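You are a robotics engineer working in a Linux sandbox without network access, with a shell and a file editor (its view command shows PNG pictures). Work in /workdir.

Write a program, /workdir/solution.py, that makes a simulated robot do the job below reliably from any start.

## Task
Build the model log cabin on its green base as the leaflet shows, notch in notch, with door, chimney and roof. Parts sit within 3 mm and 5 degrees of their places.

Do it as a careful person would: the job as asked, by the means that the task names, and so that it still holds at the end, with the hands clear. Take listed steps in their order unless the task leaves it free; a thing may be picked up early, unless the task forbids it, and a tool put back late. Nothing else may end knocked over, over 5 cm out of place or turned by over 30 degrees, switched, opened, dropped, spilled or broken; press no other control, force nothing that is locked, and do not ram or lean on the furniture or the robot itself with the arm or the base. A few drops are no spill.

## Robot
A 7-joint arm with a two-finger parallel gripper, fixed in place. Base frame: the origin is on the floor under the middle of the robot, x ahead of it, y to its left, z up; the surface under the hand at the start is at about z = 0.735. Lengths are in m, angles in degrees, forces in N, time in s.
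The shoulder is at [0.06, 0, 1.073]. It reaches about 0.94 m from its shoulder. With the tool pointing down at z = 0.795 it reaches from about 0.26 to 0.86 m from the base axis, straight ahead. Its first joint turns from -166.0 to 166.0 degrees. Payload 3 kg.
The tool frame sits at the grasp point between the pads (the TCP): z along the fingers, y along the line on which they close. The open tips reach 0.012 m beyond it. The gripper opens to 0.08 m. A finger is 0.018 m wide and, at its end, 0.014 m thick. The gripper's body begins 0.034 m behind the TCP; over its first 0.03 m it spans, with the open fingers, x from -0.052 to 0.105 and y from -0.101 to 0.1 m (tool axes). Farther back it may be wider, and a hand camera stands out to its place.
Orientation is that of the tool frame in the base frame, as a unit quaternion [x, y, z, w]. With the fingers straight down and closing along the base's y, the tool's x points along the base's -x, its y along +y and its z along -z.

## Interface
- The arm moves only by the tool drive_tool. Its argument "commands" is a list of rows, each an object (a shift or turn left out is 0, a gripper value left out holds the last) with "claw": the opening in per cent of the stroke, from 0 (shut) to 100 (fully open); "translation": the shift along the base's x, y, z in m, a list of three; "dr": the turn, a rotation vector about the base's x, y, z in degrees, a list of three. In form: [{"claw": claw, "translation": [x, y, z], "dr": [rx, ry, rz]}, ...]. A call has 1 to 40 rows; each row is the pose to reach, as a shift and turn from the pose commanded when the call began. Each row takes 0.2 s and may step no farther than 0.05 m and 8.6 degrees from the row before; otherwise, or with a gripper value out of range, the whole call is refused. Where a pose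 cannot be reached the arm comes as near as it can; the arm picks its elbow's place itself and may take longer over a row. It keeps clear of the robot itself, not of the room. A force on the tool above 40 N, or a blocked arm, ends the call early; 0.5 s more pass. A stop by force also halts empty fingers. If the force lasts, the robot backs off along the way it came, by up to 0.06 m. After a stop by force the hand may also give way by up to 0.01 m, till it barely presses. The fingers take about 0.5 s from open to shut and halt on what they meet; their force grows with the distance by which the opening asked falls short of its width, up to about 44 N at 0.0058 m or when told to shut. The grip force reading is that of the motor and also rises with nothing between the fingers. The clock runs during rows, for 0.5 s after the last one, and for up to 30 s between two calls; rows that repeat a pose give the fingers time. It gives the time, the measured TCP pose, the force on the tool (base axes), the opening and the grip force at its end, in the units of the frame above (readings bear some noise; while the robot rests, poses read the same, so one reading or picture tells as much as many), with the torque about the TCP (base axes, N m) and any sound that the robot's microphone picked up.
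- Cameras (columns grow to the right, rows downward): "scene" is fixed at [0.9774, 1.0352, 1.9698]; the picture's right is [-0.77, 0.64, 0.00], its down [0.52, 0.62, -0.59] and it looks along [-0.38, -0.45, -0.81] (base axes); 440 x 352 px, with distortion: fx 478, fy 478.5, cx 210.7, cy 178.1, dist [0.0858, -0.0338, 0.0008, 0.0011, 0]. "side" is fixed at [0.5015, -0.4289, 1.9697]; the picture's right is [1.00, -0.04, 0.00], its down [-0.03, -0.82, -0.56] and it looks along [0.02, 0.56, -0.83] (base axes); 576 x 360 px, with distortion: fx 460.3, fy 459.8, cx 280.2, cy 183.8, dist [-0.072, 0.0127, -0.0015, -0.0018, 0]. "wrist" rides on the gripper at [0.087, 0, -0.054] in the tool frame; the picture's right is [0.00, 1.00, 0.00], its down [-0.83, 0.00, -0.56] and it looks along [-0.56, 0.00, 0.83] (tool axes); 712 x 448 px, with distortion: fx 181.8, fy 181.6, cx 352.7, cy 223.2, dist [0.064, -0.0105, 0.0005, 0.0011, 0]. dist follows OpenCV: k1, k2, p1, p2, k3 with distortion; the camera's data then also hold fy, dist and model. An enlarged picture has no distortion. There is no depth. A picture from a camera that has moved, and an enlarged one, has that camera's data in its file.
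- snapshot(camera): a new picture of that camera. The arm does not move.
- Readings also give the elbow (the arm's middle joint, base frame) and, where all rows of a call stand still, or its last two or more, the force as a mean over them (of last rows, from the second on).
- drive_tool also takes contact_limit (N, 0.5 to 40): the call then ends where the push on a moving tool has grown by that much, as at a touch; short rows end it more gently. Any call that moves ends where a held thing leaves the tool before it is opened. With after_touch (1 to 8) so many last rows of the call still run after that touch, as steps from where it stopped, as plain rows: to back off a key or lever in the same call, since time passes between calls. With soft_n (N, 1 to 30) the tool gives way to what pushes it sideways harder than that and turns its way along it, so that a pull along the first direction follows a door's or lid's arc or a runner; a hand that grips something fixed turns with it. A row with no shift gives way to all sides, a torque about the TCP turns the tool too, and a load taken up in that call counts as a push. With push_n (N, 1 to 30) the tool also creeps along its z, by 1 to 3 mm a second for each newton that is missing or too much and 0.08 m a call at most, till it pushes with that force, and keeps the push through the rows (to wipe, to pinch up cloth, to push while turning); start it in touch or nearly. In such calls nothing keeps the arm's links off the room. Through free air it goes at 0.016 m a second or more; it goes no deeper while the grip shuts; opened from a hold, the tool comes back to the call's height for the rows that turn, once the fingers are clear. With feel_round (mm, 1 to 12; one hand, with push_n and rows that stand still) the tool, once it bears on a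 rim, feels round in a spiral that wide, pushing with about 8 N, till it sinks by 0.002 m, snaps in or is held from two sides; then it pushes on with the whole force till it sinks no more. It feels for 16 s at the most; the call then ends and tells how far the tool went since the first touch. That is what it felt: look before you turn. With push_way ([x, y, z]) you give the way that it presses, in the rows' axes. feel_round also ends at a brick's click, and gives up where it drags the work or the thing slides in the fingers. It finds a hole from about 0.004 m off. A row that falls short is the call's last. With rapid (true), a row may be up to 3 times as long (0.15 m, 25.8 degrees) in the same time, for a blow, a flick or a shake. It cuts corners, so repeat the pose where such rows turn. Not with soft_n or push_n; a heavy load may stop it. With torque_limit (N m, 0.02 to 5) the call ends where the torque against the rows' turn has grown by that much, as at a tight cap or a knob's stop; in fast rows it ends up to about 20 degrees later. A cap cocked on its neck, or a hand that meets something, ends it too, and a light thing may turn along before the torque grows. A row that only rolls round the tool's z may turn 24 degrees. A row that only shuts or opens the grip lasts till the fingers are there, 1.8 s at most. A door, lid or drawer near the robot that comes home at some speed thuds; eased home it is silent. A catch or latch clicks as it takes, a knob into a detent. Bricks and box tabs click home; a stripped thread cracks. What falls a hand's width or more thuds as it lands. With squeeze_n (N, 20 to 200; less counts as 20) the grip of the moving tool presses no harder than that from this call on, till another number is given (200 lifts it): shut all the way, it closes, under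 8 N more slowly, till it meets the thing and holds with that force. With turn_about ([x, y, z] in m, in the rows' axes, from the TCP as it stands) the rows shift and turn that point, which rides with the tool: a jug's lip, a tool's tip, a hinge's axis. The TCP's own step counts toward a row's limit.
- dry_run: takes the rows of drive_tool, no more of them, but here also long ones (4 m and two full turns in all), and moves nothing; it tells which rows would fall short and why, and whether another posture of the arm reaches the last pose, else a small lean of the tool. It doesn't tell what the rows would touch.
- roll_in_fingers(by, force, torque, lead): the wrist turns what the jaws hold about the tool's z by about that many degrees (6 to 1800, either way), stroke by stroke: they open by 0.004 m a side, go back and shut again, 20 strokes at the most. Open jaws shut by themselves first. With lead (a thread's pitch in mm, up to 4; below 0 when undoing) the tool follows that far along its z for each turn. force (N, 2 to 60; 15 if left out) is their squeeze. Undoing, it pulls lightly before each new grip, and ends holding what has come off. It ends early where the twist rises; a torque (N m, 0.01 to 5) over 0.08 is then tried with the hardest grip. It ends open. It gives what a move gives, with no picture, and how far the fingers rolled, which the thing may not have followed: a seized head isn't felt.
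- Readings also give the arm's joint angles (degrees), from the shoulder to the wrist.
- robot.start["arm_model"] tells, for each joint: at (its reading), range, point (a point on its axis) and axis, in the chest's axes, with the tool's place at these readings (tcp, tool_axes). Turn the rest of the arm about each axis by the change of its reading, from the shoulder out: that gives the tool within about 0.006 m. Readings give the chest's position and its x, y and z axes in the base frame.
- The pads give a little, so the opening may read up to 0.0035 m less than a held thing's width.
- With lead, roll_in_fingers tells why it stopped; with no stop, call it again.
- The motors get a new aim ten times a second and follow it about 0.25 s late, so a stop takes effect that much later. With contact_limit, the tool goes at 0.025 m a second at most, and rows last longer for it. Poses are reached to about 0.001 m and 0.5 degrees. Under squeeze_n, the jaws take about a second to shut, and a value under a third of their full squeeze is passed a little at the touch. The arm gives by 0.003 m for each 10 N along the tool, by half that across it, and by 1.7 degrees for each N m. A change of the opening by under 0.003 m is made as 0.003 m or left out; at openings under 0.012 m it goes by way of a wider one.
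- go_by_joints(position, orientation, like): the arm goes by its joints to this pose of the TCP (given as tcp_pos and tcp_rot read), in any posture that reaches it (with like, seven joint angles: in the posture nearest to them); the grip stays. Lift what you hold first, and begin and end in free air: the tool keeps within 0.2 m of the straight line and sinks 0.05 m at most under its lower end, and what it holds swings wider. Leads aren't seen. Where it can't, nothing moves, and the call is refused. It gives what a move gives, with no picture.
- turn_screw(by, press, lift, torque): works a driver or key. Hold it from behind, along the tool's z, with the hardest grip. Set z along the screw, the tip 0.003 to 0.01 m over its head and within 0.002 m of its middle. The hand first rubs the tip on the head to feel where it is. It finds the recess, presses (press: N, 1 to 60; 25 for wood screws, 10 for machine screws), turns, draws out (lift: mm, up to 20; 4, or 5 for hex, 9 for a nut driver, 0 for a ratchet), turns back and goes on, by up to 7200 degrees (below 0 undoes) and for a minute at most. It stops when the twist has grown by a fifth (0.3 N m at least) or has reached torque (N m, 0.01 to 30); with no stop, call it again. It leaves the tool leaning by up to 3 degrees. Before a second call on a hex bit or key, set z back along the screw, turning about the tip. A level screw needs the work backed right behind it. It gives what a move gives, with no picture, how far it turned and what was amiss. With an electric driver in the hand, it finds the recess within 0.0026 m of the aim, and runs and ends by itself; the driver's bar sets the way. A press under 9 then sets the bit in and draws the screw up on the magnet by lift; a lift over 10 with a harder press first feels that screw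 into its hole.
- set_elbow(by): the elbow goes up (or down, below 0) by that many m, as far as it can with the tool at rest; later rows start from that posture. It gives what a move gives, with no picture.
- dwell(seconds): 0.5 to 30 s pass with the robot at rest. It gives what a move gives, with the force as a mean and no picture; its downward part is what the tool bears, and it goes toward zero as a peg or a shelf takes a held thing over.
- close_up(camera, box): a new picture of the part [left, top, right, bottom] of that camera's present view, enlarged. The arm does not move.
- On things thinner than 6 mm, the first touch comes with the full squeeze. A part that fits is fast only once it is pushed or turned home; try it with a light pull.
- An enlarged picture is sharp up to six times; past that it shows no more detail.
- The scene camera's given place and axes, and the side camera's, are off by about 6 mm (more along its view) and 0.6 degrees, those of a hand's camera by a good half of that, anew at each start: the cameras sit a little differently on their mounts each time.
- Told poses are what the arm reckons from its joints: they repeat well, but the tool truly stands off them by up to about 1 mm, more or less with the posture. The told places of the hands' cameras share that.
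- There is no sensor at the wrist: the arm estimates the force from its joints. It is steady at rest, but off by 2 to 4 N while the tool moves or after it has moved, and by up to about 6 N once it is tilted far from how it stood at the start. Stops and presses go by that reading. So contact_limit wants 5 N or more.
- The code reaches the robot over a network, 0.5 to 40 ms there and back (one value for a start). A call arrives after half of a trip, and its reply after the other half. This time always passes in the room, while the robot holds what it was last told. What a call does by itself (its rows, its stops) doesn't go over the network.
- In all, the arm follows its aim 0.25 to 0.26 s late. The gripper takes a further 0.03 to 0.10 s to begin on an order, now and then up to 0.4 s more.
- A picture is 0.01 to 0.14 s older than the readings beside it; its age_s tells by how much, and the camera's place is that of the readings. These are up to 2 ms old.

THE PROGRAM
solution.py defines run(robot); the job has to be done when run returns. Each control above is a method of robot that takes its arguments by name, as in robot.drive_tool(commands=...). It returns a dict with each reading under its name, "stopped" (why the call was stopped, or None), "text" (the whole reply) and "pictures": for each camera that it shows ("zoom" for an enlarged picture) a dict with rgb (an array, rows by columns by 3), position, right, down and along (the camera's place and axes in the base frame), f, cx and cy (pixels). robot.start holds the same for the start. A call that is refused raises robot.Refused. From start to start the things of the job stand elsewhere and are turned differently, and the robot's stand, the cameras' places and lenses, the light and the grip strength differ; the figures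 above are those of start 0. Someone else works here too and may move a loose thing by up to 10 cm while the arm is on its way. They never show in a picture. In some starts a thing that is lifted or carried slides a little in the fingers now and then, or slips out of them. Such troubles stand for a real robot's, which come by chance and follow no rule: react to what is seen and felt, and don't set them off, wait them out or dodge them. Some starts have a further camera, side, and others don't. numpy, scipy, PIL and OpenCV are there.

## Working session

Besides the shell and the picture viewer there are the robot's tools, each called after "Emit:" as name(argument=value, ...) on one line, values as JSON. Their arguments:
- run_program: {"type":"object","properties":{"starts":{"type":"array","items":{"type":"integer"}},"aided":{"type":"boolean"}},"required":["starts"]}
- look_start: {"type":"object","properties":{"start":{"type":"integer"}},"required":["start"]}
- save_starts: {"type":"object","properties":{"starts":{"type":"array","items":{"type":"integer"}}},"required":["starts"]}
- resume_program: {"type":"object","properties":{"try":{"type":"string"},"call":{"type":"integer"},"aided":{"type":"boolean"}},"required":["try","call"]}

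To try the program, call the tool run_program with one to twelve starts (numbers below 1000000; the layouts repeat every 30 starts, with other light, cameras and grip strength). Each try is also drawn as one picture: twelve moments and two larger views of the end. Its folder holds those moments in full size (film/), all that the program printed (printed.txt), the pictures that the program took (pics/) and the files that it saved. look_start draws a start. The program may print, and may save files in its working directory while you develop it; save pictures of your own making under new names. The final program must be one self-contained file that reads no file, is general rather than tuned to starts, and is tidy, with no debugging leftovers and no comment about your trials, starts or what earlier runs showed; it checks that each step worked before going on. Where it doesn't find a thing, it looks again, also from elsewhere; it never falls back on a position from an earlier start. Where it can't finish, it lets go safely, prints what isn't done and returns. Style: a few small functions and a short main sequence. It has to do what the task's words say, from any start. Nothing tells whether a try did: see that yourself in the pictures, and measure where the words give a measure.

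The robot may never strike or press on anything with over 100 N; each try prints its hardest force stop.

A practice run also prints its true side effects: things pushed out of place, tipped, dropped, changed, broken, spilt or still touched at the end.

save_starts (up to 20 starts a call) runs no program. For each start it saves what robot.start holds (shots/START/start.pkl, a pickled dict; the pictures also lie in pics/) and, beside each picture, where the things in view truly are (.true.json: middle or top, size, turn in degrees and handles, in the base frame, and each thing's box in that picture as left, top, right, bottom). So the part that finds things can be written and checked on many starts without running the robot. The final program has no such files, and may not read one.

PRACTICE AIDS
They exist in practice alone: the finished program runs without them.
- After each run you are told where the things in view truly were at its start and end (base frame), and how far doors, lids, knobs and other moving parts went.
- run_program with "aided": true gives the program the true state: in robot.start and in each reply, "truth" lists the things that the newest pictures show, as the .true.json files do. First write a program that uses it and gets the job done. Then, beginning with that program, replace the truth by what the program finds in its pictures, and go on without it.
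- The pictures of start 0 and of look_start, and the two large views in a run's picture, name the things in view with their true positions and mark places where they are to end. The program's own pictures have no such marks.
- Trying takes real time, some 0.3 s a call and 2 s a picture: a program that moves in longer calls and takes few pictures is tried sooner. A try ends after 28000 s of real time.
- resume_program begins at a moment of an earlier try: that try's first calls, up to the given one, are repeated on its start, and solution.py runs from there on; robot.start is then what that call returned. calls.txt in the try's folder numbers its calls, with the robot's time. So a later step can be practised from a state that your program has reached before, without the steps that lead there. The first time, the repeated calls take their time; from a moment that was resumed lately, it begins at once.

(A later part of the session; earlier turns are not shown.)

```bash
cd /workdir && wc -l src/*.py && cat src/g_job.py
```

```text
  201 src/a_geom.py
  112 src/b_kit.py
  245 src/c_view.py
  153 src/d_kin.py
  213 src/e_site.py
  239 src/f_plan.py
  443 src/g_job.py
   99 src/z_debug.py
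 1705 total


# ---------------------------------------------------------------- Finding the things

def yaw_of(T):
    return np.degrees(np.arctan2(T[1, 0], T[0, 0]))


def patch(middle, half, top=27):
    """The corners of the space over a patch of the table, given by its frame and its sizes in mm."""
    return apply(middle, block((-half[0], half[0]), (-half[1], half[1]), (0, top)))


def base_candidates(arm, view, ground, half):
    found = search(view, ground, half, [(BASE, [pose(z=yaw) for yaw in range(0, 360, 3)], 3)])
    return [T for _, _, T in found]


def find_base(arm):
    """Finds the base in the scene camera, or else in a sweep of the hand, and checks it from above."""
    level = pose((0, 0, SURFACE - TABLE * MM))
    arm.move(pose((0, 0, max(0, level[2, 3] + HIGH - arm.T[2, 3]))) @ arm.T)
    height, width = arm.robot.start["pictures"]["scene"]["rgb"].shape[:2]
    scene = View(arm.robot.close_up(camera="scene", box=[0, 0, width - 1, height - 1])["pictures"]["zoom"])
    places = [T @ shift(y=-90) @ CROSSWISE for T in base_candidates(arm, scene, level @ shift(x=400), (0.5, 0.8))]
    for place in places + [level @ pose(z=heading) @ shift(x=450) for heading in (45, 0, -45, 90, -90)]:
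        with contextlib.suppress(Trouble):
            overlook(arm, Site(level), place[:3, 3], HIGH, yaw_of(place))
            view = arm.look(patch(place @ shift(x=90, z=TABLE), (250, 300)))
            guesses = base_candidates(arm, view, place @ shift(x=90), (0.22, 0.25))
            score, base = match(BASE, guesses or [place], view, (), [6], (0.05, 0.05, 0.02, 1e-4, 1e-4, 0.5))
            if score > 0.3:
                return base
    raise Trouble("the base is not in sight")


def survey_views(arm, site, y=-90, turned=90):
    """Views of the whole table in patches, each with its frame and its half sizes."""
    views = []
    for x, wide in ((-340, 280), (350, 280), (0, 170)):
        overlook(arm, site, (site.table @ shift(x, y, -TABLE))[:3, 3], HIGH, yaw_of(site.table) + turned)
        for row, half in ((-110, (wide, 145)), (120, (280, 150))):
            middle = site.table @ shift(x, row)
            views.append((arm.look(patch(middle, np.add(half, 25), 90 if x or row < 0 else 290)), middle, half))
    return views


def find_fixtures(site, views):
    """Finds the mat and the leaflet."""
    def best(shape, guesses, doubt, least, name):
        fits = [fit(shape, T, views, doubt * MM, [(BASE, site.base)], LEVEL) for T in guesses]
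        score, T = max([(0, None), *[(likeness(shape, T, views), T) for T in fits]], key=lambda found: found[0])
        log("fixture", shape, score, site.base if T is None else T)
        if score < least:
            raise Trouble(f"the {name} is not in sight")
        return T

    around = [(0, 0)] if site.fixtures else itertools.product(range(-90, 91, 45), range(-100, 101, 25))
    mat = best(MAT, [site.table @ shift(12 + x, y - 49) for x, y in around], 14, 0.1, "mat")
    poses = [pose(z=yaw) for yaw in np.arange(-24, 25, 1.5)]
    found = search(views[-1], mat @ shift(-12, 219), (0.25, 0.12), [(LEAFLET, poses, 8)])
    site.fixtures = [(MAT, mat), (EASEL, best(LEAFLET, [T for _, _, T in found], 6, 0.3, "leaflet"))]


def base_view(arm, site, yaw):
    travel(arm, site, site.base @ shift(13, -30, 170) @ pose(y=180, z=yaw) @ shift(x=-30))
    return arm.look(apply(site.base, BASE.corners))


def gauge(arm, site, views):
    """Calibrates the hand camera, and these views of it, on the base."""
    views = [*views, *[base_view(arm, site, yaw) for yaw in (0, 180, 90)]]
    arm.mount, site.base = calibrate(site.base, views)
    if min(likeness(BASE, site.base, [view]) for view in views[-5:]) < 0.35:
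        raise Trouble("the base has not stayed in its place")


def feel_table(arm, site):
    """Touches a free spot in front of the mat with the fingertips, and corrects all heights by what is felt."""
    spots = [site.table @ shift(x, -221, 12) @ pose(y=180, z=yaw)
             for x in sorted(range(-400, 401, 20), key=abs) for yaw in (90, -90)]
    touch = next((T for T in spots if opening(arm, site, shift(z=12) @ T, [2], site.things(), margin=10 * MM)), None)
    if touch is None:
        raise Trouble("there is no free spot on the table")
    arm.open(0)
    travel(arm, site, shift(z=30) @ touch)
    felt = arm.reach(shift(z=-25) @ touch, stride=0.002, contact_limit=6)
    rise = pose((0, 0, (arm.T - touch)[2, 3]))
    arm.move(shift(z=HOVER) @ arm.T)
    if not felt:
        raise Trouble("the table was not felt")
    arm.mount = inv(rise @ arm.eye) @ arm.eye @ arm.mount
    site.shift_all(rise)


def set_up(arm):
    """Finds the base, calibrates the hand camera on it and finds everything else."""
    arm.mount = np.eye(4)
    site = Site(find_base(arm))
    patches = survey_views(arm, site)
    views = [view for view, _, _ in patches]
    find_fixtures(site, views)
    gauge(arm, site, views)
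    find_fixtures(site, views)
    for found in patches[:-1]:
        site.study(*found)
    confirm(arm, site)
    if site.missing():
        survey(arm, site, 1)
    feel_table(arm, site)
    return site


def survey(arm, site, attempt):
    """Searches the whole table anew, at each attempt from elsewhere, and the cabin too if parts are still missing."""
    patches = survey_views(arm, site, *[(-90, 90), (-40, 0), (-40, 180)][attempt % 3])
    site.forget(lambda part: not site.on_base(part))
    for found in patches[:-1]:
        site.study(*found)
    confirm(arm, site)
    for x in (0, -280, 280):
        if site.missing():
            look_around(arm, site, (site.base @ shift(x))[:3, 3], 170, 90 * (attempt % 4))


def look_around(arm, site, point, half=150, turned=0):
    """Looks closely at the table round a point, and replaces what was known of the parts there."""
    heading = np.degrees(np.arctan2(*(point - arm.shoulder)[1::-1]))
    middle = pose((*point[:2], site.floor), z=yaw_of(site.base))
    overlook(arm, site, (middle @ shift(z=-TABLE))[:3, 3], 0.11 + half * MM, heading + turned)
    view = arm.look(patch(middle, (half + 70, half + 70), 70))
    site.forget(lambda part: np.all(abs(apply(inv(middle) @ part[1], part[0].middle)[:2]) < (half - 10) * MM)
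                and likeness(*part, [view], site.fixed) < 0.5)
    site.study(view, middle, (half, half))
    if half > 60:
        site.weed()
        site.rummage(view, middle, (half, half))


def confirm(arm, site):
    """Takes a closer look at the parts that were seen only poorly."""
    visited = []
    for _ in range(8):
        places = [part[1][:3, 3] for score, part in site.sightings if score < 0.52 and site.holds(part)]
        places = [place for place in places if all(norm(place - other) > 0.04 for other in visited)]
        if not places:
            break
        visited.append(places[0])
        site.forget(lambda part: norm(part[1][:3, 3] - places[0]) < 0.02)
        with contextlib.suppress(Trouble):
            look_around(arm, site, places[0], 60)
    site.weed()


# ---------------------------------------------------------------- Building

def sight(arm, site, part):
    """Measures a loose part from where the hand is. Gives the part."""
    shape, T = part
    view = arm.look(apply(T, shape.corners))
    score, seen = measure(shape, alike(shape, T), view, site.things(part))
    log("sight", shape, score, seen, view)
    site.forget(lambda other: other is part)
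    if score < 0.4 or not site.plausible(shape, seen):
        raise Trouble(f"the {NAMES[shape]} is not where it was")
    return site.note(score + 0.3, shape, seen)


def measure_load(arm, view):
    """Measures how the part lies in the fingers, between which it may have turned."""
    shape, held = arm.load
    score, T = measure(shape, [arm.T @ held], view, ())
    if score < 0.45:
        turned = measure(shape, [arm.T @ pose(y=angle) @ held for angle in sorted(range(-45, 46, 3), key=abs)], view, ())
        score, T = turned if turned[0] > score + 0.08 else (score, T)
    log("load", shape, score, T, view, inv(arm.T) @ T @ inv(held))
    if score < 0.35:
        raise Trouble(f"the {NAMES[shape]} does not show in the fingers")
    arm.load = shape, inv(arm.T) @ T


def measure_cabin(site, view, parts):
    """Measures where the cabin stands, in a view that these parts hide some of. Where it should show well
    and does not, it is sought round about. Parts that have left their seats count as not built."""
    shape = cabin(site.built)
    score, base = match(shape, [site.base], view, parts, [2], STEADY)
    if score < 0.33 and len(view.visible(shape, base, parts)) > 400:
        found = search(view, site.base, (0.12, 0.12), [(shape, [pose(z=yaw) for yaw in range(-30, 31, 2)], 4)])
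        score, base = match(shape, [site.base, *[T for _, _, T in found]], view, parts, (2, 6), STEADY)
        if score < 0.25:
            raise Trouble("the cabin does not show where it stood")
    log("base", BASE, score, base, view, inv(site.base) @ base)
    site.base = base
    seated = site.seated
    gone = [step for step, part in zip(site.built, seated)
            if site.vanished(part, view, [(BASE, base), *seated, *site.loose, *parts])]
    if gone:
        site.built = tuple(step for step in site.built if step not in gone)
        raise Trouble(f"the {NAMES[STEPS[gone[0]][0]]} has left its seat", base[:3, 3])


def check_neighbours(arm, site, part):
    """Makes sure that the parts round one that is to be taken still lie where they were."""
    others = neighbours(site, part, 0.07)
    if others:
        view = arm.look(np.vstack([apply(T, shape.corners) for shape, T in others]))
        for shape, T in [other for other in others if site.vanished(other, view, site.things())]:
            raise Trouble(f"a {NAMES[shape]} has moved", T[:3, 3])


def lift(arm, site):
    """Lifts the part in the hand. A log is drawn toward the mat's middle on the way, away from the table's edge."""
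    shape, T = arm.load[0], arm.T @ arm.load[1]
    y = (inv(site.mat) @ T)[1, 3] if shape in LOGS and not site.on_base((shape, T)) else 0
    for way in np.arange(min(abs(y) - 0.03, 0.09), 0.005, -0.01):
        inward = pose(-np.sign(y) * way * site.mat[:3, 1])
        poses = [shift(z=15) @ arm.T, inward @ shift(z=15) @ arm.T, inward @ shift(z=LIFT) @ arm.T]
        postures = [arm.solve(tool) for tool in poses]
        if all(map(handy, postures, poses)) and all(crossing(arm, site, *leg, 4 * MM) for leg in itertools.pairwise(postures)):
            break
    else:
        poses = [shift(z=LIFT) @ arm.T]
    if stopped := arm.drive([T for leg in itertools.pairwise([arm.T, *poses]) for T in straight(*leg, 0.012)]):
        raise Trouble(stopped)


def turn_first(arm, site, tool):
    """Turns a log on the spot if that leaves it crosswise, in which way it cannot roll to the table's edge."""
    turned = pose((arm.T - tool)[:3, 3]) @ tool
    if arm.load[0] in LOGS and abs((inv(site.mat) @ turned @ arm.load[1])[1, 0]) > 0.7:
        joints = arm.solve(turned)
        if handy(joints, turned) and crossing(arm, site, arm.joints, joints, 10 * MM):
            travel(arm, site, turned)


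def take(arm, site, plan, seat):
    """Picks up a part, after a look at it from just above. Leaves it where it turns out not to be grippable."""
    shape = plan.part[0]
    for _ in range(4):
        arm.open(plan.gap)
        travel(arm, site, plan.tool @ shift(z=-HOVER))
        part = sight(arm, site, plan.part)
        tool = part[1] @ plan.grip
        if near(tool, plan.tool, 8, 5) and opening(arm, site, tool, [plan.gap], site.things(part), [part], MM):
            break
        if not (plan := choose_part(arm, site, [part], seat)):
            site.setbacks += 1
            return
    else:
        raise Trouble(f"the {NAMES[shape]} does not stay put")
    if not site.setbacks:
        check_neighbours(arm, site, part)
    log("take", shape, plan.cost, tool, None, plan.grip)
    arm.move(tool @ shift(z=-35))
    arm.move(tool, contact_limit=8)
    site.forget(lambda other: other is part)
    site.origin = tool
    arm.grip(shape, inv(plan.grip), plan.width)
    lift(arm, site)
    measure_load(arm, arm.look(apply(arm.T @ arm.load[1], shape.corners)))


def line_up(arm, site, seat):
    """Brings the part in the hand just over the best pose for it, by sight of the part and the cabin.
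    Gives that pose in the cabin's frame, and the gap with which to let go."""
    shape, gap = arm.load[0], None
    for _ in range(5):
        if not gap:
            goal = inv(site.base) @ choose_goal(arm, site, seat)
            turn_first(arm, site, site.base @ goal @ inv(arm.load[1]))
        travel(arm, site, shift(z=25) @ site.base @ goal @ inv(arm.load[1]))
        view = arm.look(np.vstack([apply(arm.T @ arm.load[1], shape.corners), apply(site.base, BASE.corners)]))
        if site.on_base((shape, site.base @ goal)):
            measure_cabin(site, view, [(shape, arm.T @ arm.load[1])])
        measure_load(arm, view)
        above, gap = shift(z=25) @ site.base @ goal @ inv(arm.load[1]), release_gap(arm, site, site.base @ goal)
        if gap and near(arm.T, above, 3, 5 if shape in LOGS else 2):
            arm.move(above)
            return goal, gap
    raise Trouble(f"the {NAMES[shape]} does not hold still in the fingers")


def lower(arm, tool):
    """Lowers the part in the hand by feel. Where it catches on the edge of a notch, it is tried a little to either side."""
    def height():
        log("down", arm.load[0], aside, arm.T @ arm.load[1], None, inv(tool) @ arm.T)
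        return (arm.T - tool)[2, 3] / MM

    along, aside = (tool @ arm.load[1])[:3, 0] * MM, 0
    if not arm.reach(shift(z=6) @ tool, contact_limit=7):
        arm.reach(shift(z=0.5) @ tool, stride=0.002, contact_limit=6)
    if 1.5 < height() < 5:
        for _ in range(2):
            arm.reach(shift(z=6) @ tool)
        arm.reach(tool, stride=0.002)
        for step in (0.7, -1.4, 2.1, -2.8, 3.5, -4.2):
            if height() < 1.2:
                break
            up, over = shift(z=3) @ arm.T, pose(along * step) @ arm.T
            arm.drive([up, up, shift(z=3) @ over, shift(z=3) @ over, over])
            aside += step
    if height() > 3:
        raise Trouble(f"the {NAMES[arm.load[0]]} does not go down")


def set_down(arm, site, seat):
    """Lowers the part in the hand into the seat, or else on to the mat, lets it go and looks where it lies."""
    shape, (goal, gap) = arm.load[0], line_up(arm, site, seat)
    lower(arm, site.base @ goal @ inv(arm.load[1]))
    arm.release(gap)
    arm.move(arm.T @ shift(z=-HOVER))
    view = arm.look(np.vstack([apply(site.base @ goal, shape.corners), apply(site.base, BASE.corners)]))
    if site.on_base((shape, site.base @ goal)):
        measure_cabin(site, view, [(shape, site.base @ goal)])
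    score, T = measure(shape, alike(shape, site.base @ goal), view, site.fixed)
    log("seated", shape, score, T, view, inv(site.base @ goal) @ T)
    if score < 0.4:
        raise Trouble(f"the {NAMES[shape]} is not where it was let go")
    site.note(score + 0.3, shape, T)


def put_back(arm, site):
    """Lowers the part in the hand by feel to where it was taken from, and lets it go."""
    travel(arm, site, shift(z=LIFT) @ site.origin)
    arm.reach(site.origin, stride=0.004, contact_limit=6)
    arm.release(arm.width + LEAVING[0])


def recover(arm, site, place):
    """Backs off after a failed step, and at every other one puts the part back. With an empty hand it looks
    at the place or under the hand, and at the cabin."""
    arm.reach(arm.T)
    if arm.load:
        arm.reach(shift(z=LIFT if arm.T[2, 3] < site.floor + 0.25 else 0) @ arm.T)
        if site.setbacks % 2 == 0:
            put_back(arm, site)
    if not arm.load:
        point = arm.T[:3, 3] if place is None else place
        if arm.T[2, 3] < site.floor + 0.2:
            arm.open(min(arm.gap + 8, 80))
            arm.reach(arm.T @ shift(z=-HOVER))
        for half in (150, 80)[:1 + (place is not None)]:
            look_around(arm, site, point, half)
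        confirm(arm, site)
        if site.missing():
            survey(arm, site, site.setbacks)
        overlook(arm, site, (site.base @ shift(y=-60))[:3, 3], 0.26, yaw_of(site.base) + 90)
        measure_cabin(site, arm.look(patch(site.base, (200, 160), 130)), site.loose)


def in_the_way(site, shape, seat):
    """The loose parts that lie on the base, or that the cabin hems in once this seat is filled."""
    walls = [*site.fixed, (shape, site.base @ seat)]
    return [part for part in site.loose if site.on_base(part) and part[0] is not shape
            or hemmed_in(site, part, walls) and not hemmed_in(site, part, site.fixtures)]


def neighbours(site, part, reach):
    """The other loose parts that lie within some reach of a part, the nearest first."""
    outline = cKDTree(apply(part[1], part[0].point))
    gaps = [(outline.query(apply(other[1], other[0].point))[0].min(), other) for other in site.loose if other is not part]
    return [other for gap, other in sorted(gaps, key=lambda found: found[0]) if gap < reach]


def choose_move(arm, site, shape, seat, attempt):
    """The plan to take a part that is in the way, else one for the seat, else one that may hem that in."""
    wanted = site.parts(shape)
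    first = in_the_way(site, shape, seat) if attempt < 3 else []
    last = [part for part in neighbours(site, wanted[0], 0.11) if part[0] is not shape] if site.setbacks else []
    for parts in [*[[part] for part in first], wanted, *[[part] for part in last]]:
        if plan := choose_part(arm, site, parts, seat if parts[0][0] is shape else None):
            return plan
    raise Trouble(f"no {NAMES[shape]} can be gripped", wanted[attempt % len(wanted)][1][:3, 3])


def advance(arm, site, shape, seat, attempt):
    """Makes one move toward filling a seat: clears a part out of the way, or brings one nearer to the seat."""
    if not arm.load:
        if not site.parts(shape) or attempt % 5 == 4:
            survey(arm, site, attempt)
        if not site.parts(shape):
            raise Trouble(f"no {NAMES[shape]} is in sight")
        plan = choose_move(arm, site, shape, seat, attempt)
        take(arm, site, plan, seat if plan.part[0] is shape else None)
    if arm.load:
        set_down(arm, site, seat if arm.load[0] is shape else None)


def work(arm, site, shape, seat, attempt):
    """Makes a move toward filling a seat, and recovers from it if it goes wrong."""
    try:
        advance(arm, site, shape, seat, attempt)
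    except Trouble as trouble:
        print(f"Trying again: {trouble}")
        site.setbacks += 1
        with contextlib.suppress(Trouble):
            recover(arm, site, trouble.place)


def build(arm, site):
    """Works at the leaflet's first open step till its part is seen in its seat, and so on to the last."""
    attempts = collections.Counter()
    while site.to_do:
        step = site.to_do[0]
        shape, seat = STEPS[step]
        if any(site.fills(part, seat) for part in site.parts(shape)):
            site.built, site.setbacks = (*site.built, step), 0
            site.forget(lambda part: site.fills(part, seat))
        elif attempts[step] < 14:
            work(arm, site, shape, seat, attempts[step])
            attempts[step] += 1
        else:
            raise Trouble(f"the {NAMES[shape]} could not be seated, so the steps from there on are left")


def withdraw(arm, site):
    """Puts back what the hand still holds and lifts the hand clear."""
    with contextlib.suppress(Trouble):
        if arm.load:
            put_back(arm, site)
    with contextlib.suppress(Trouble):
        arm.reach(arm.T @ shift(z=-HOVER))


def persist(action, *arguments):
    """Tries an action up to three times."""
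    for _ in range(2):
        try:
            return action(*arguments)
        except Trouble as trouble:
            print(f"Trying again: {trouble}")
    return action(*arguments)


def run(robot):
    arm, site = Arm(robot), None
    try:
        site = persist(set_up, arm)
        log("setup", BASE, 0, site.base, None, arm.mount, site)
        build(arm, site)
    except Trouble as trouble:
        print(f"Not done: {trouble}")
    withdraw(arm, site)
```

```bash
cd /workdir && cat src/f_plan.py
```

```text
# ---------------------------------------------------------------- Planning

# By how many mm the fingers may open wider than a part, the best first.
TAKING, LEAVING = np.array([16, 10, 7]), np.array([20, 10, 5])


def clear(movers, things, floor, margin=1.5 * MM):
    """Whether the moving shapes keep a margin to the things and the table."""
    return (all(apply(T, shape.corners)[:, 2].min() > floor + margin for shape, T in movers)
            and not any(touches(*mover, *thing, margin) for mover in movers for thing in things))


def hand_at(T, gap):
    return [(fingers(round(gap)), T), (PALM, T), (CAMERA, T)]


def arm_clear(arm, joints, things, floor):
    """Whether the forearm and the wrist, taken as a row of balls, keep off the things and the table."""
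    tool, points, axes = arm.forward(joints)
    balls = np.vstack([np.linspace(points[3], points[4], 6), points[4] + np.outer((0.04, -0.04), axes[5]),
                       (tool @ shift(z=-200))[:3, 3]])
    return balls[:, 2].min() > floor + 0.09 and all(
        shape.distance(apply(inv(T), balls)).min() > 0.08
        for shape, T in things if shape is EASEL or T[2, 3] + 2 * shape.radius + 0.08 > balls[:, 2].min())


@functools.cache
def grips(shape):
    """Every way to hold a part: the tool's poses in the part's frame, the widths held and how awkward each is."""
    rows = [(at @ pose(y=pitch) @ pose(z=side) @ shift(z=-depth), width, risk + depth / 15)
            for at, width, risk in PINCHES[shape] for pitch in range(0, 360, 15) for side in (0, 180) for depth in (4, 8)]
    return [np.array(column) for column in zip(*rows)]


def strain(arm, T, limit):
    """How awkward tool poses are for the arm; infinite where they lean past the limit or are plainly out of its reach."""
    lean = np.degrees(np.arccos(np.clip(-T[..., 2, 2], -1, 1)))
    twist = abs(arm.bearings(T)[1] - arm.limits[6].mean())
    stretch = norm((T @ shift(z=-207))[..., :3, 3] - arm.shoulder, axis=-1)
    return np.where((lean < limit) & (stretch < arm.span), lean / 40 + (twist / np.pi) ** 4, np.inf)


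def handy(joints, T):
    """Whether the arm has a posture, with the elbow up, from which small moves of the tool need no great turns."""
    if joints is None:
        return False
    elbow, forearm, wrist = abs(np.degrees(joints[[2, 4, 5]]))
    return elbow < 35 and (wrist > 17 or forearm < 25 and T[2, 2] < -0.95)


def opening(arm, site, T, gaps, others, own=(), margin=1.5 * MM):
    """The first of the gaps with which the hand has room to come to a pose and to leave it, or None.
    It keeps well off the mat's edge, since a nudge to the mat topples what stands on it."""
    def room(tool, gap, things=(*own, *others, (APRON, site.mat))):
        return clear(hand_at(tool, gap), things, site.floor, margin)

    def reached(joints):
        return handy(joints, T) and arm_clear(arm, joints, others, site.floor)

    joints = arm.solve(T) if room(T, gaps[-1]) else None
    if (not reached(joints) or not all(reached(arm.solve(away, joints)) for away in (T @ shift(z=-HOVER), shift(z=LIFT) @ T))
            or not all(room(shift(z=rise) @ T, gaps[-1], others) for rise in (10, 25, LIFT))):
        return None
    return next((gap for gap in gaps if all(room(T @ shift(z=-back), gap) for back in range(0, HOVER + 1, 10))), None)


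def release_gap(arm, site, goal):
    """The gap with which the part in the hand can be let go at a pose, or None."""
    tool, gaps = goal @ inv(arm.load[1]), arm.width + LEAVING
    return (opening(arm, site, tool, gaps[:2], site.things(), margin=2.5 * MM)
            or opening(arm, site, tool, gaps[1:], site.things(), margin=0))


Plan = collections.namedtuple("Plan", "cost part tool gap grip width")


def choose_grip(arm, site, part, goals):
    """The easiest way to take a part such that it can be set at one of the goals, or None.
    The more setbacks there have been, the more the choice is left to chance."""
    (shape, T), others = part, site.things(part)
    poses, widths, awkward = grips(shape)
    costs = awkward + strain(arm, T @ poses, LEANS[shape]) + strain(arm, np.array(goals)[:, None] @ poses, LEANS[shape])
    costs += np.random.default_rng(site.setbacks).random(len(poses)) * (site.setbacks // 2) / 2
    taking = functools.cache(lambda k: opening(arm, site, T @ poses[k], widths[k] + TAKING, others, [part]))
    for j, k in zip(*np.unravel_index(np.argsort(costs, axis=None)[:np.isfinite(costs).sum()], costs.shape)):
        if taking(k) and opening(arm, site, goals[j] @ poses[k], widths[k] + LEAVING, others, [(shape, goals[j])]):
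            return Plan(costs[j, k], part, T @ poses[k], taking(k), poses[k], widths[k])
    return None


def free_places(site, shape, rest, count=4):
    """Frames on the mat, well away from the cabin, where a part that rests in this way has most room."""
    mat, outline, places = site.mat, apply(resting(shape, rest), shape.point[::10]), []
    others = cKDTree(np.vstack([apply(T, other.point[::4])[:, :2] for other, T in site.things() if other is not MAT]))
    for way in (UPRIGHT, CROSSWISE):
        room = (MAT.high - abs(apply(way, outline)).max(0))[:2] / MM - 15
        room -= 35 * abs(way[:2, 1]) * (shape in LOGS) + np.array([0, 40]) * (shape is GABLE)
        for x, y in itertools.product(*(np.linspace(-r, r, int(r / 5) + 1) for r in room.clip(0))):
            T = mat @ shift(x, y, 9) @ way
            if abs((inv(site.base) @ T)[0, 3]) > 225 * MM:
                places.append((others.query(apply(T, outline)[:, :2])[0].min(), T))
    chosen = []
    for room, T in sorted(places, key=lambda place: -place[0]):
        if room > 15 * MM and len(chosen) < count and not any(near(T, other, 60, 45) for other in chosen):
            chosen.append(T)
    return [T @ pose(z=half_turn) @ resting(shape, rest) for T in chosen for half_turn in (0, 180)[:1 + (rest is not UPRIGHT)]]


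def seatings(site, shape, seat):
    """Lists of poses in which a part may be let go into its seat, the best first. Where the arm cannot lean
    enough, a panel is set on its upper edge and tips on to the slope, and a log is laid in still rolled."""
    T = site.base @ seat
    if shape is PANEL:
        return [twins(shape, T @ shift(y=36 + tilt / 8) @ pose(x=-tilt) @ shift(y=-35)) for tilt in range(0, 29, 7)]
    rolls = np.array([0, 15, 30, 45, 60] if shape in LOGS else [0])
    rises = shape.high[1] * (np.cos(np.radians(60 - rolls)) - 0.5)
    return [[twin for x in {roll, -roll} for twin in twins(shape, T @ pose((0, 0, rise), x=x))]
            for roll, rise in zip(rolls, rises)]


def destinations(arm, site, shape, seat):
    """Lists of poses to bring a part to, the best first: its seat, else a free place on the mat from which
    it can be seated, else any free place."""
    seats = [] if seat is None else seatings(site, shape, seat)
    yield from seats
    for choosy, rest in itertools.product((True, False) if seats else [False], RESTS[shape]):
        places = [place for place in free_places(site, shape, rest)
                  if not choosy or any(choose_grip(arm, site, (shape, place), goals) for goals in seats[:4])]
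        for roll in range(0, 91 if shape in LOGS else 1, 15) if places else ():
            yield [twin for place in places for x in {roll, -roll} for twin in twins(shape, place @ pose(x=x))]


def choose_part(arm, site, parts, seat):
    """The plan for that one of the like parts which is easiest to bring nearer to the seat, or None.
    Inner parts go first and make way for the outer ones, unless one of those teeters on the mat's edge."""
    def cost(plan):
        y = (inv(site.mat) @ plan.part[1])[1, 3]
        return plan.cost + 10 * min(abs(y), 0.15) * (abs(y - MAT.low[1]) > 6 * MM)

    for goals in destinations(arm, site, parts[0][0], seat):
        plans = [plan for part in parts if (plan := choose_grip(arm, site, part, goals))]
        if plans:
            return min(plans, key=cost)
    return None


def choose_goal(arm, site, seat):
    """The best pose to which the part in the hand can be brought."""
    shape, held = arm.load
    for goals in destinations(arm, site, shape, seat):
        costs = strain(arm, np.array(goals) @ inv(held), LEANS[shape] + 20)
        for k in np.argsort(costs)[:np.isfinite(costs).sum()]:
            if release_gap(arm, site, goals[k]):
                return goals[k]
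    raise Trouble(f"there is no place for the {NAMES[shape]}")


def hemmed_in(site, part, things):
    """Whether these things leave the hand no room straight over a part's middle."""
    poses, widths, awkward = grips(part[0])
    tools, widths = part[1] @ poses[awkward < 0.6], widths[awkward < 0.6]
    plain = np.flatnonzero(tools[:, 2, 2] < tools[:, 2, 2].min() + 0.001)
    return not any(clear(hand_at(tools[k], widths[k] + 10), things, site.floor) for k in plain)


def crossing(arm, site, a, b, margin):
    """Whether the arm and its load keep clear of everything while the joints go from a to b."""
    def free(joints):
        T = arm.forward(joints)[0]
        movers = hand_at(T, arm.gap) + ([(arm.load[0], T @ arm.load[1])] if arm.load else [])
        return clear(movers, things, site.floor, margin) and arm_clear(arm, joints, things, site.floor)

    things, span = site.things(), norm((arm.forward(a)[0] - arm.forward(b)[0])[:3, 3]) + 0.12 * abs(a - b).max()
    return all(map(free, np.linspace(a, b, int(span / 0.015) + 2)))


def find_route(arm, site, goal):
    """A free way for the hand and its load: straight up, across by the joints and straight down.
    Gives the pose at the top, the joint angles at the stages of the crossing and the margin that it keeps."""
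    def climb(T, joints, height):
        while T[2, 3] < height - MM:
            higher = pose((0, 0, min(0.01, height - T[2, 3]))) @ T
            if (solved := arm.solve(higher, joints)) is None:
                break
            T, joints = higher, solved
        return T, joints

    def inland(T, height, by):
        outward = (T[:3, 3] - arm.shoulder) * [1, 1, 0]
        return pose(unit(outward) * max(-by, 0.32 - norm(outward)) + (0, 0, max(0, height - T[2, 3]))) @ T

    def stages(a, b):
        span = max(norm((arm.forward(a)[0] - arm.forward(b)[0])[:3, 3]), 0.25 * abs(a - b)[:6].max())
        return np.linspace(a, b, int(span / 0.25) + 2)[1:]

    last = arm.solve(goal)
    detours = sorted(itertools.product((0, 0.02, 0.04, 0.07, 0.11, 0.16, 0.24, 0.33), (0, 0.06, 0.15)), key=sum)
    for margin, (rise, back) in itertools.product((10 * MM, 3 * MM), detours):
        height = min(max(arm.T[2, 3], goal[2, 3]), site.floor + 0.2) + rise
        up, first = climb(arm.T, arm.joints, height)
        between = [arm.solve(inland(T, height, back)) for T in (arm.T, goal) if back]
        if last is not None and all(joints is not None for joints in between):
            legs = list(itertools.pairwise([first, *between, climb(goal, last, height)[1]]))
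            if all(crossing(arm, site, *leg, margin) for leg in legs):
                return up, np.vstack([stages(*leg) for leg in legs]), margin
    raise Trouble("there is no free way")


def follow(arm, site, up, stages, margin):
    """Follows a route. The arm picks its own posture, so each stage is checked from where the joints truly are.
    Gives whether it got through."""
    if not near(arm.T, up, 3, 1):
        arm.move(up)
    for joints in stages:
        if not crossing(arm, site, arm.joints, joints, 0.6 * margin):
            return False
        if not (arm.load and arm.glide(joints)):
            arm.swing(joints)
    return True


def travel(arm, site, goal):
    """Takes the hand to a pose by a free way."""
    if not near(arm.T, goal, 20, 8) and not any(follow(arm, site, *find_route(arm, site, goal)) for _ in range(5)):
        raise Trouble("the arm does not keep to its way")
    if not near(arm.T, goal, 3, 1):
        arm.move(goal)


def overlook(arm, site, point, height, yaw):
    """Brings the hand about that high over a point, with the camera looking toward the yaw."""
    outward = unit((point - arm.shoulder) * [1, 1, 0])
    for aside, back, rise in itertools.product((0, 60, -60), (0, 0.06, -0.06, 0.12, 0.18, 0.25), (0, 0.08, 0.16)):
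        T = pose(point - back * outward + (0, 0, height + rise), y=180, z=yaw + aside)
        if arm.solve(T) is not None and clear(hand_at(T, arm.gap), site.things(), site.floor, 20 * MM):
            return travel(arm, site, T)
    raise Trouble("a place cannot be looked at")
```

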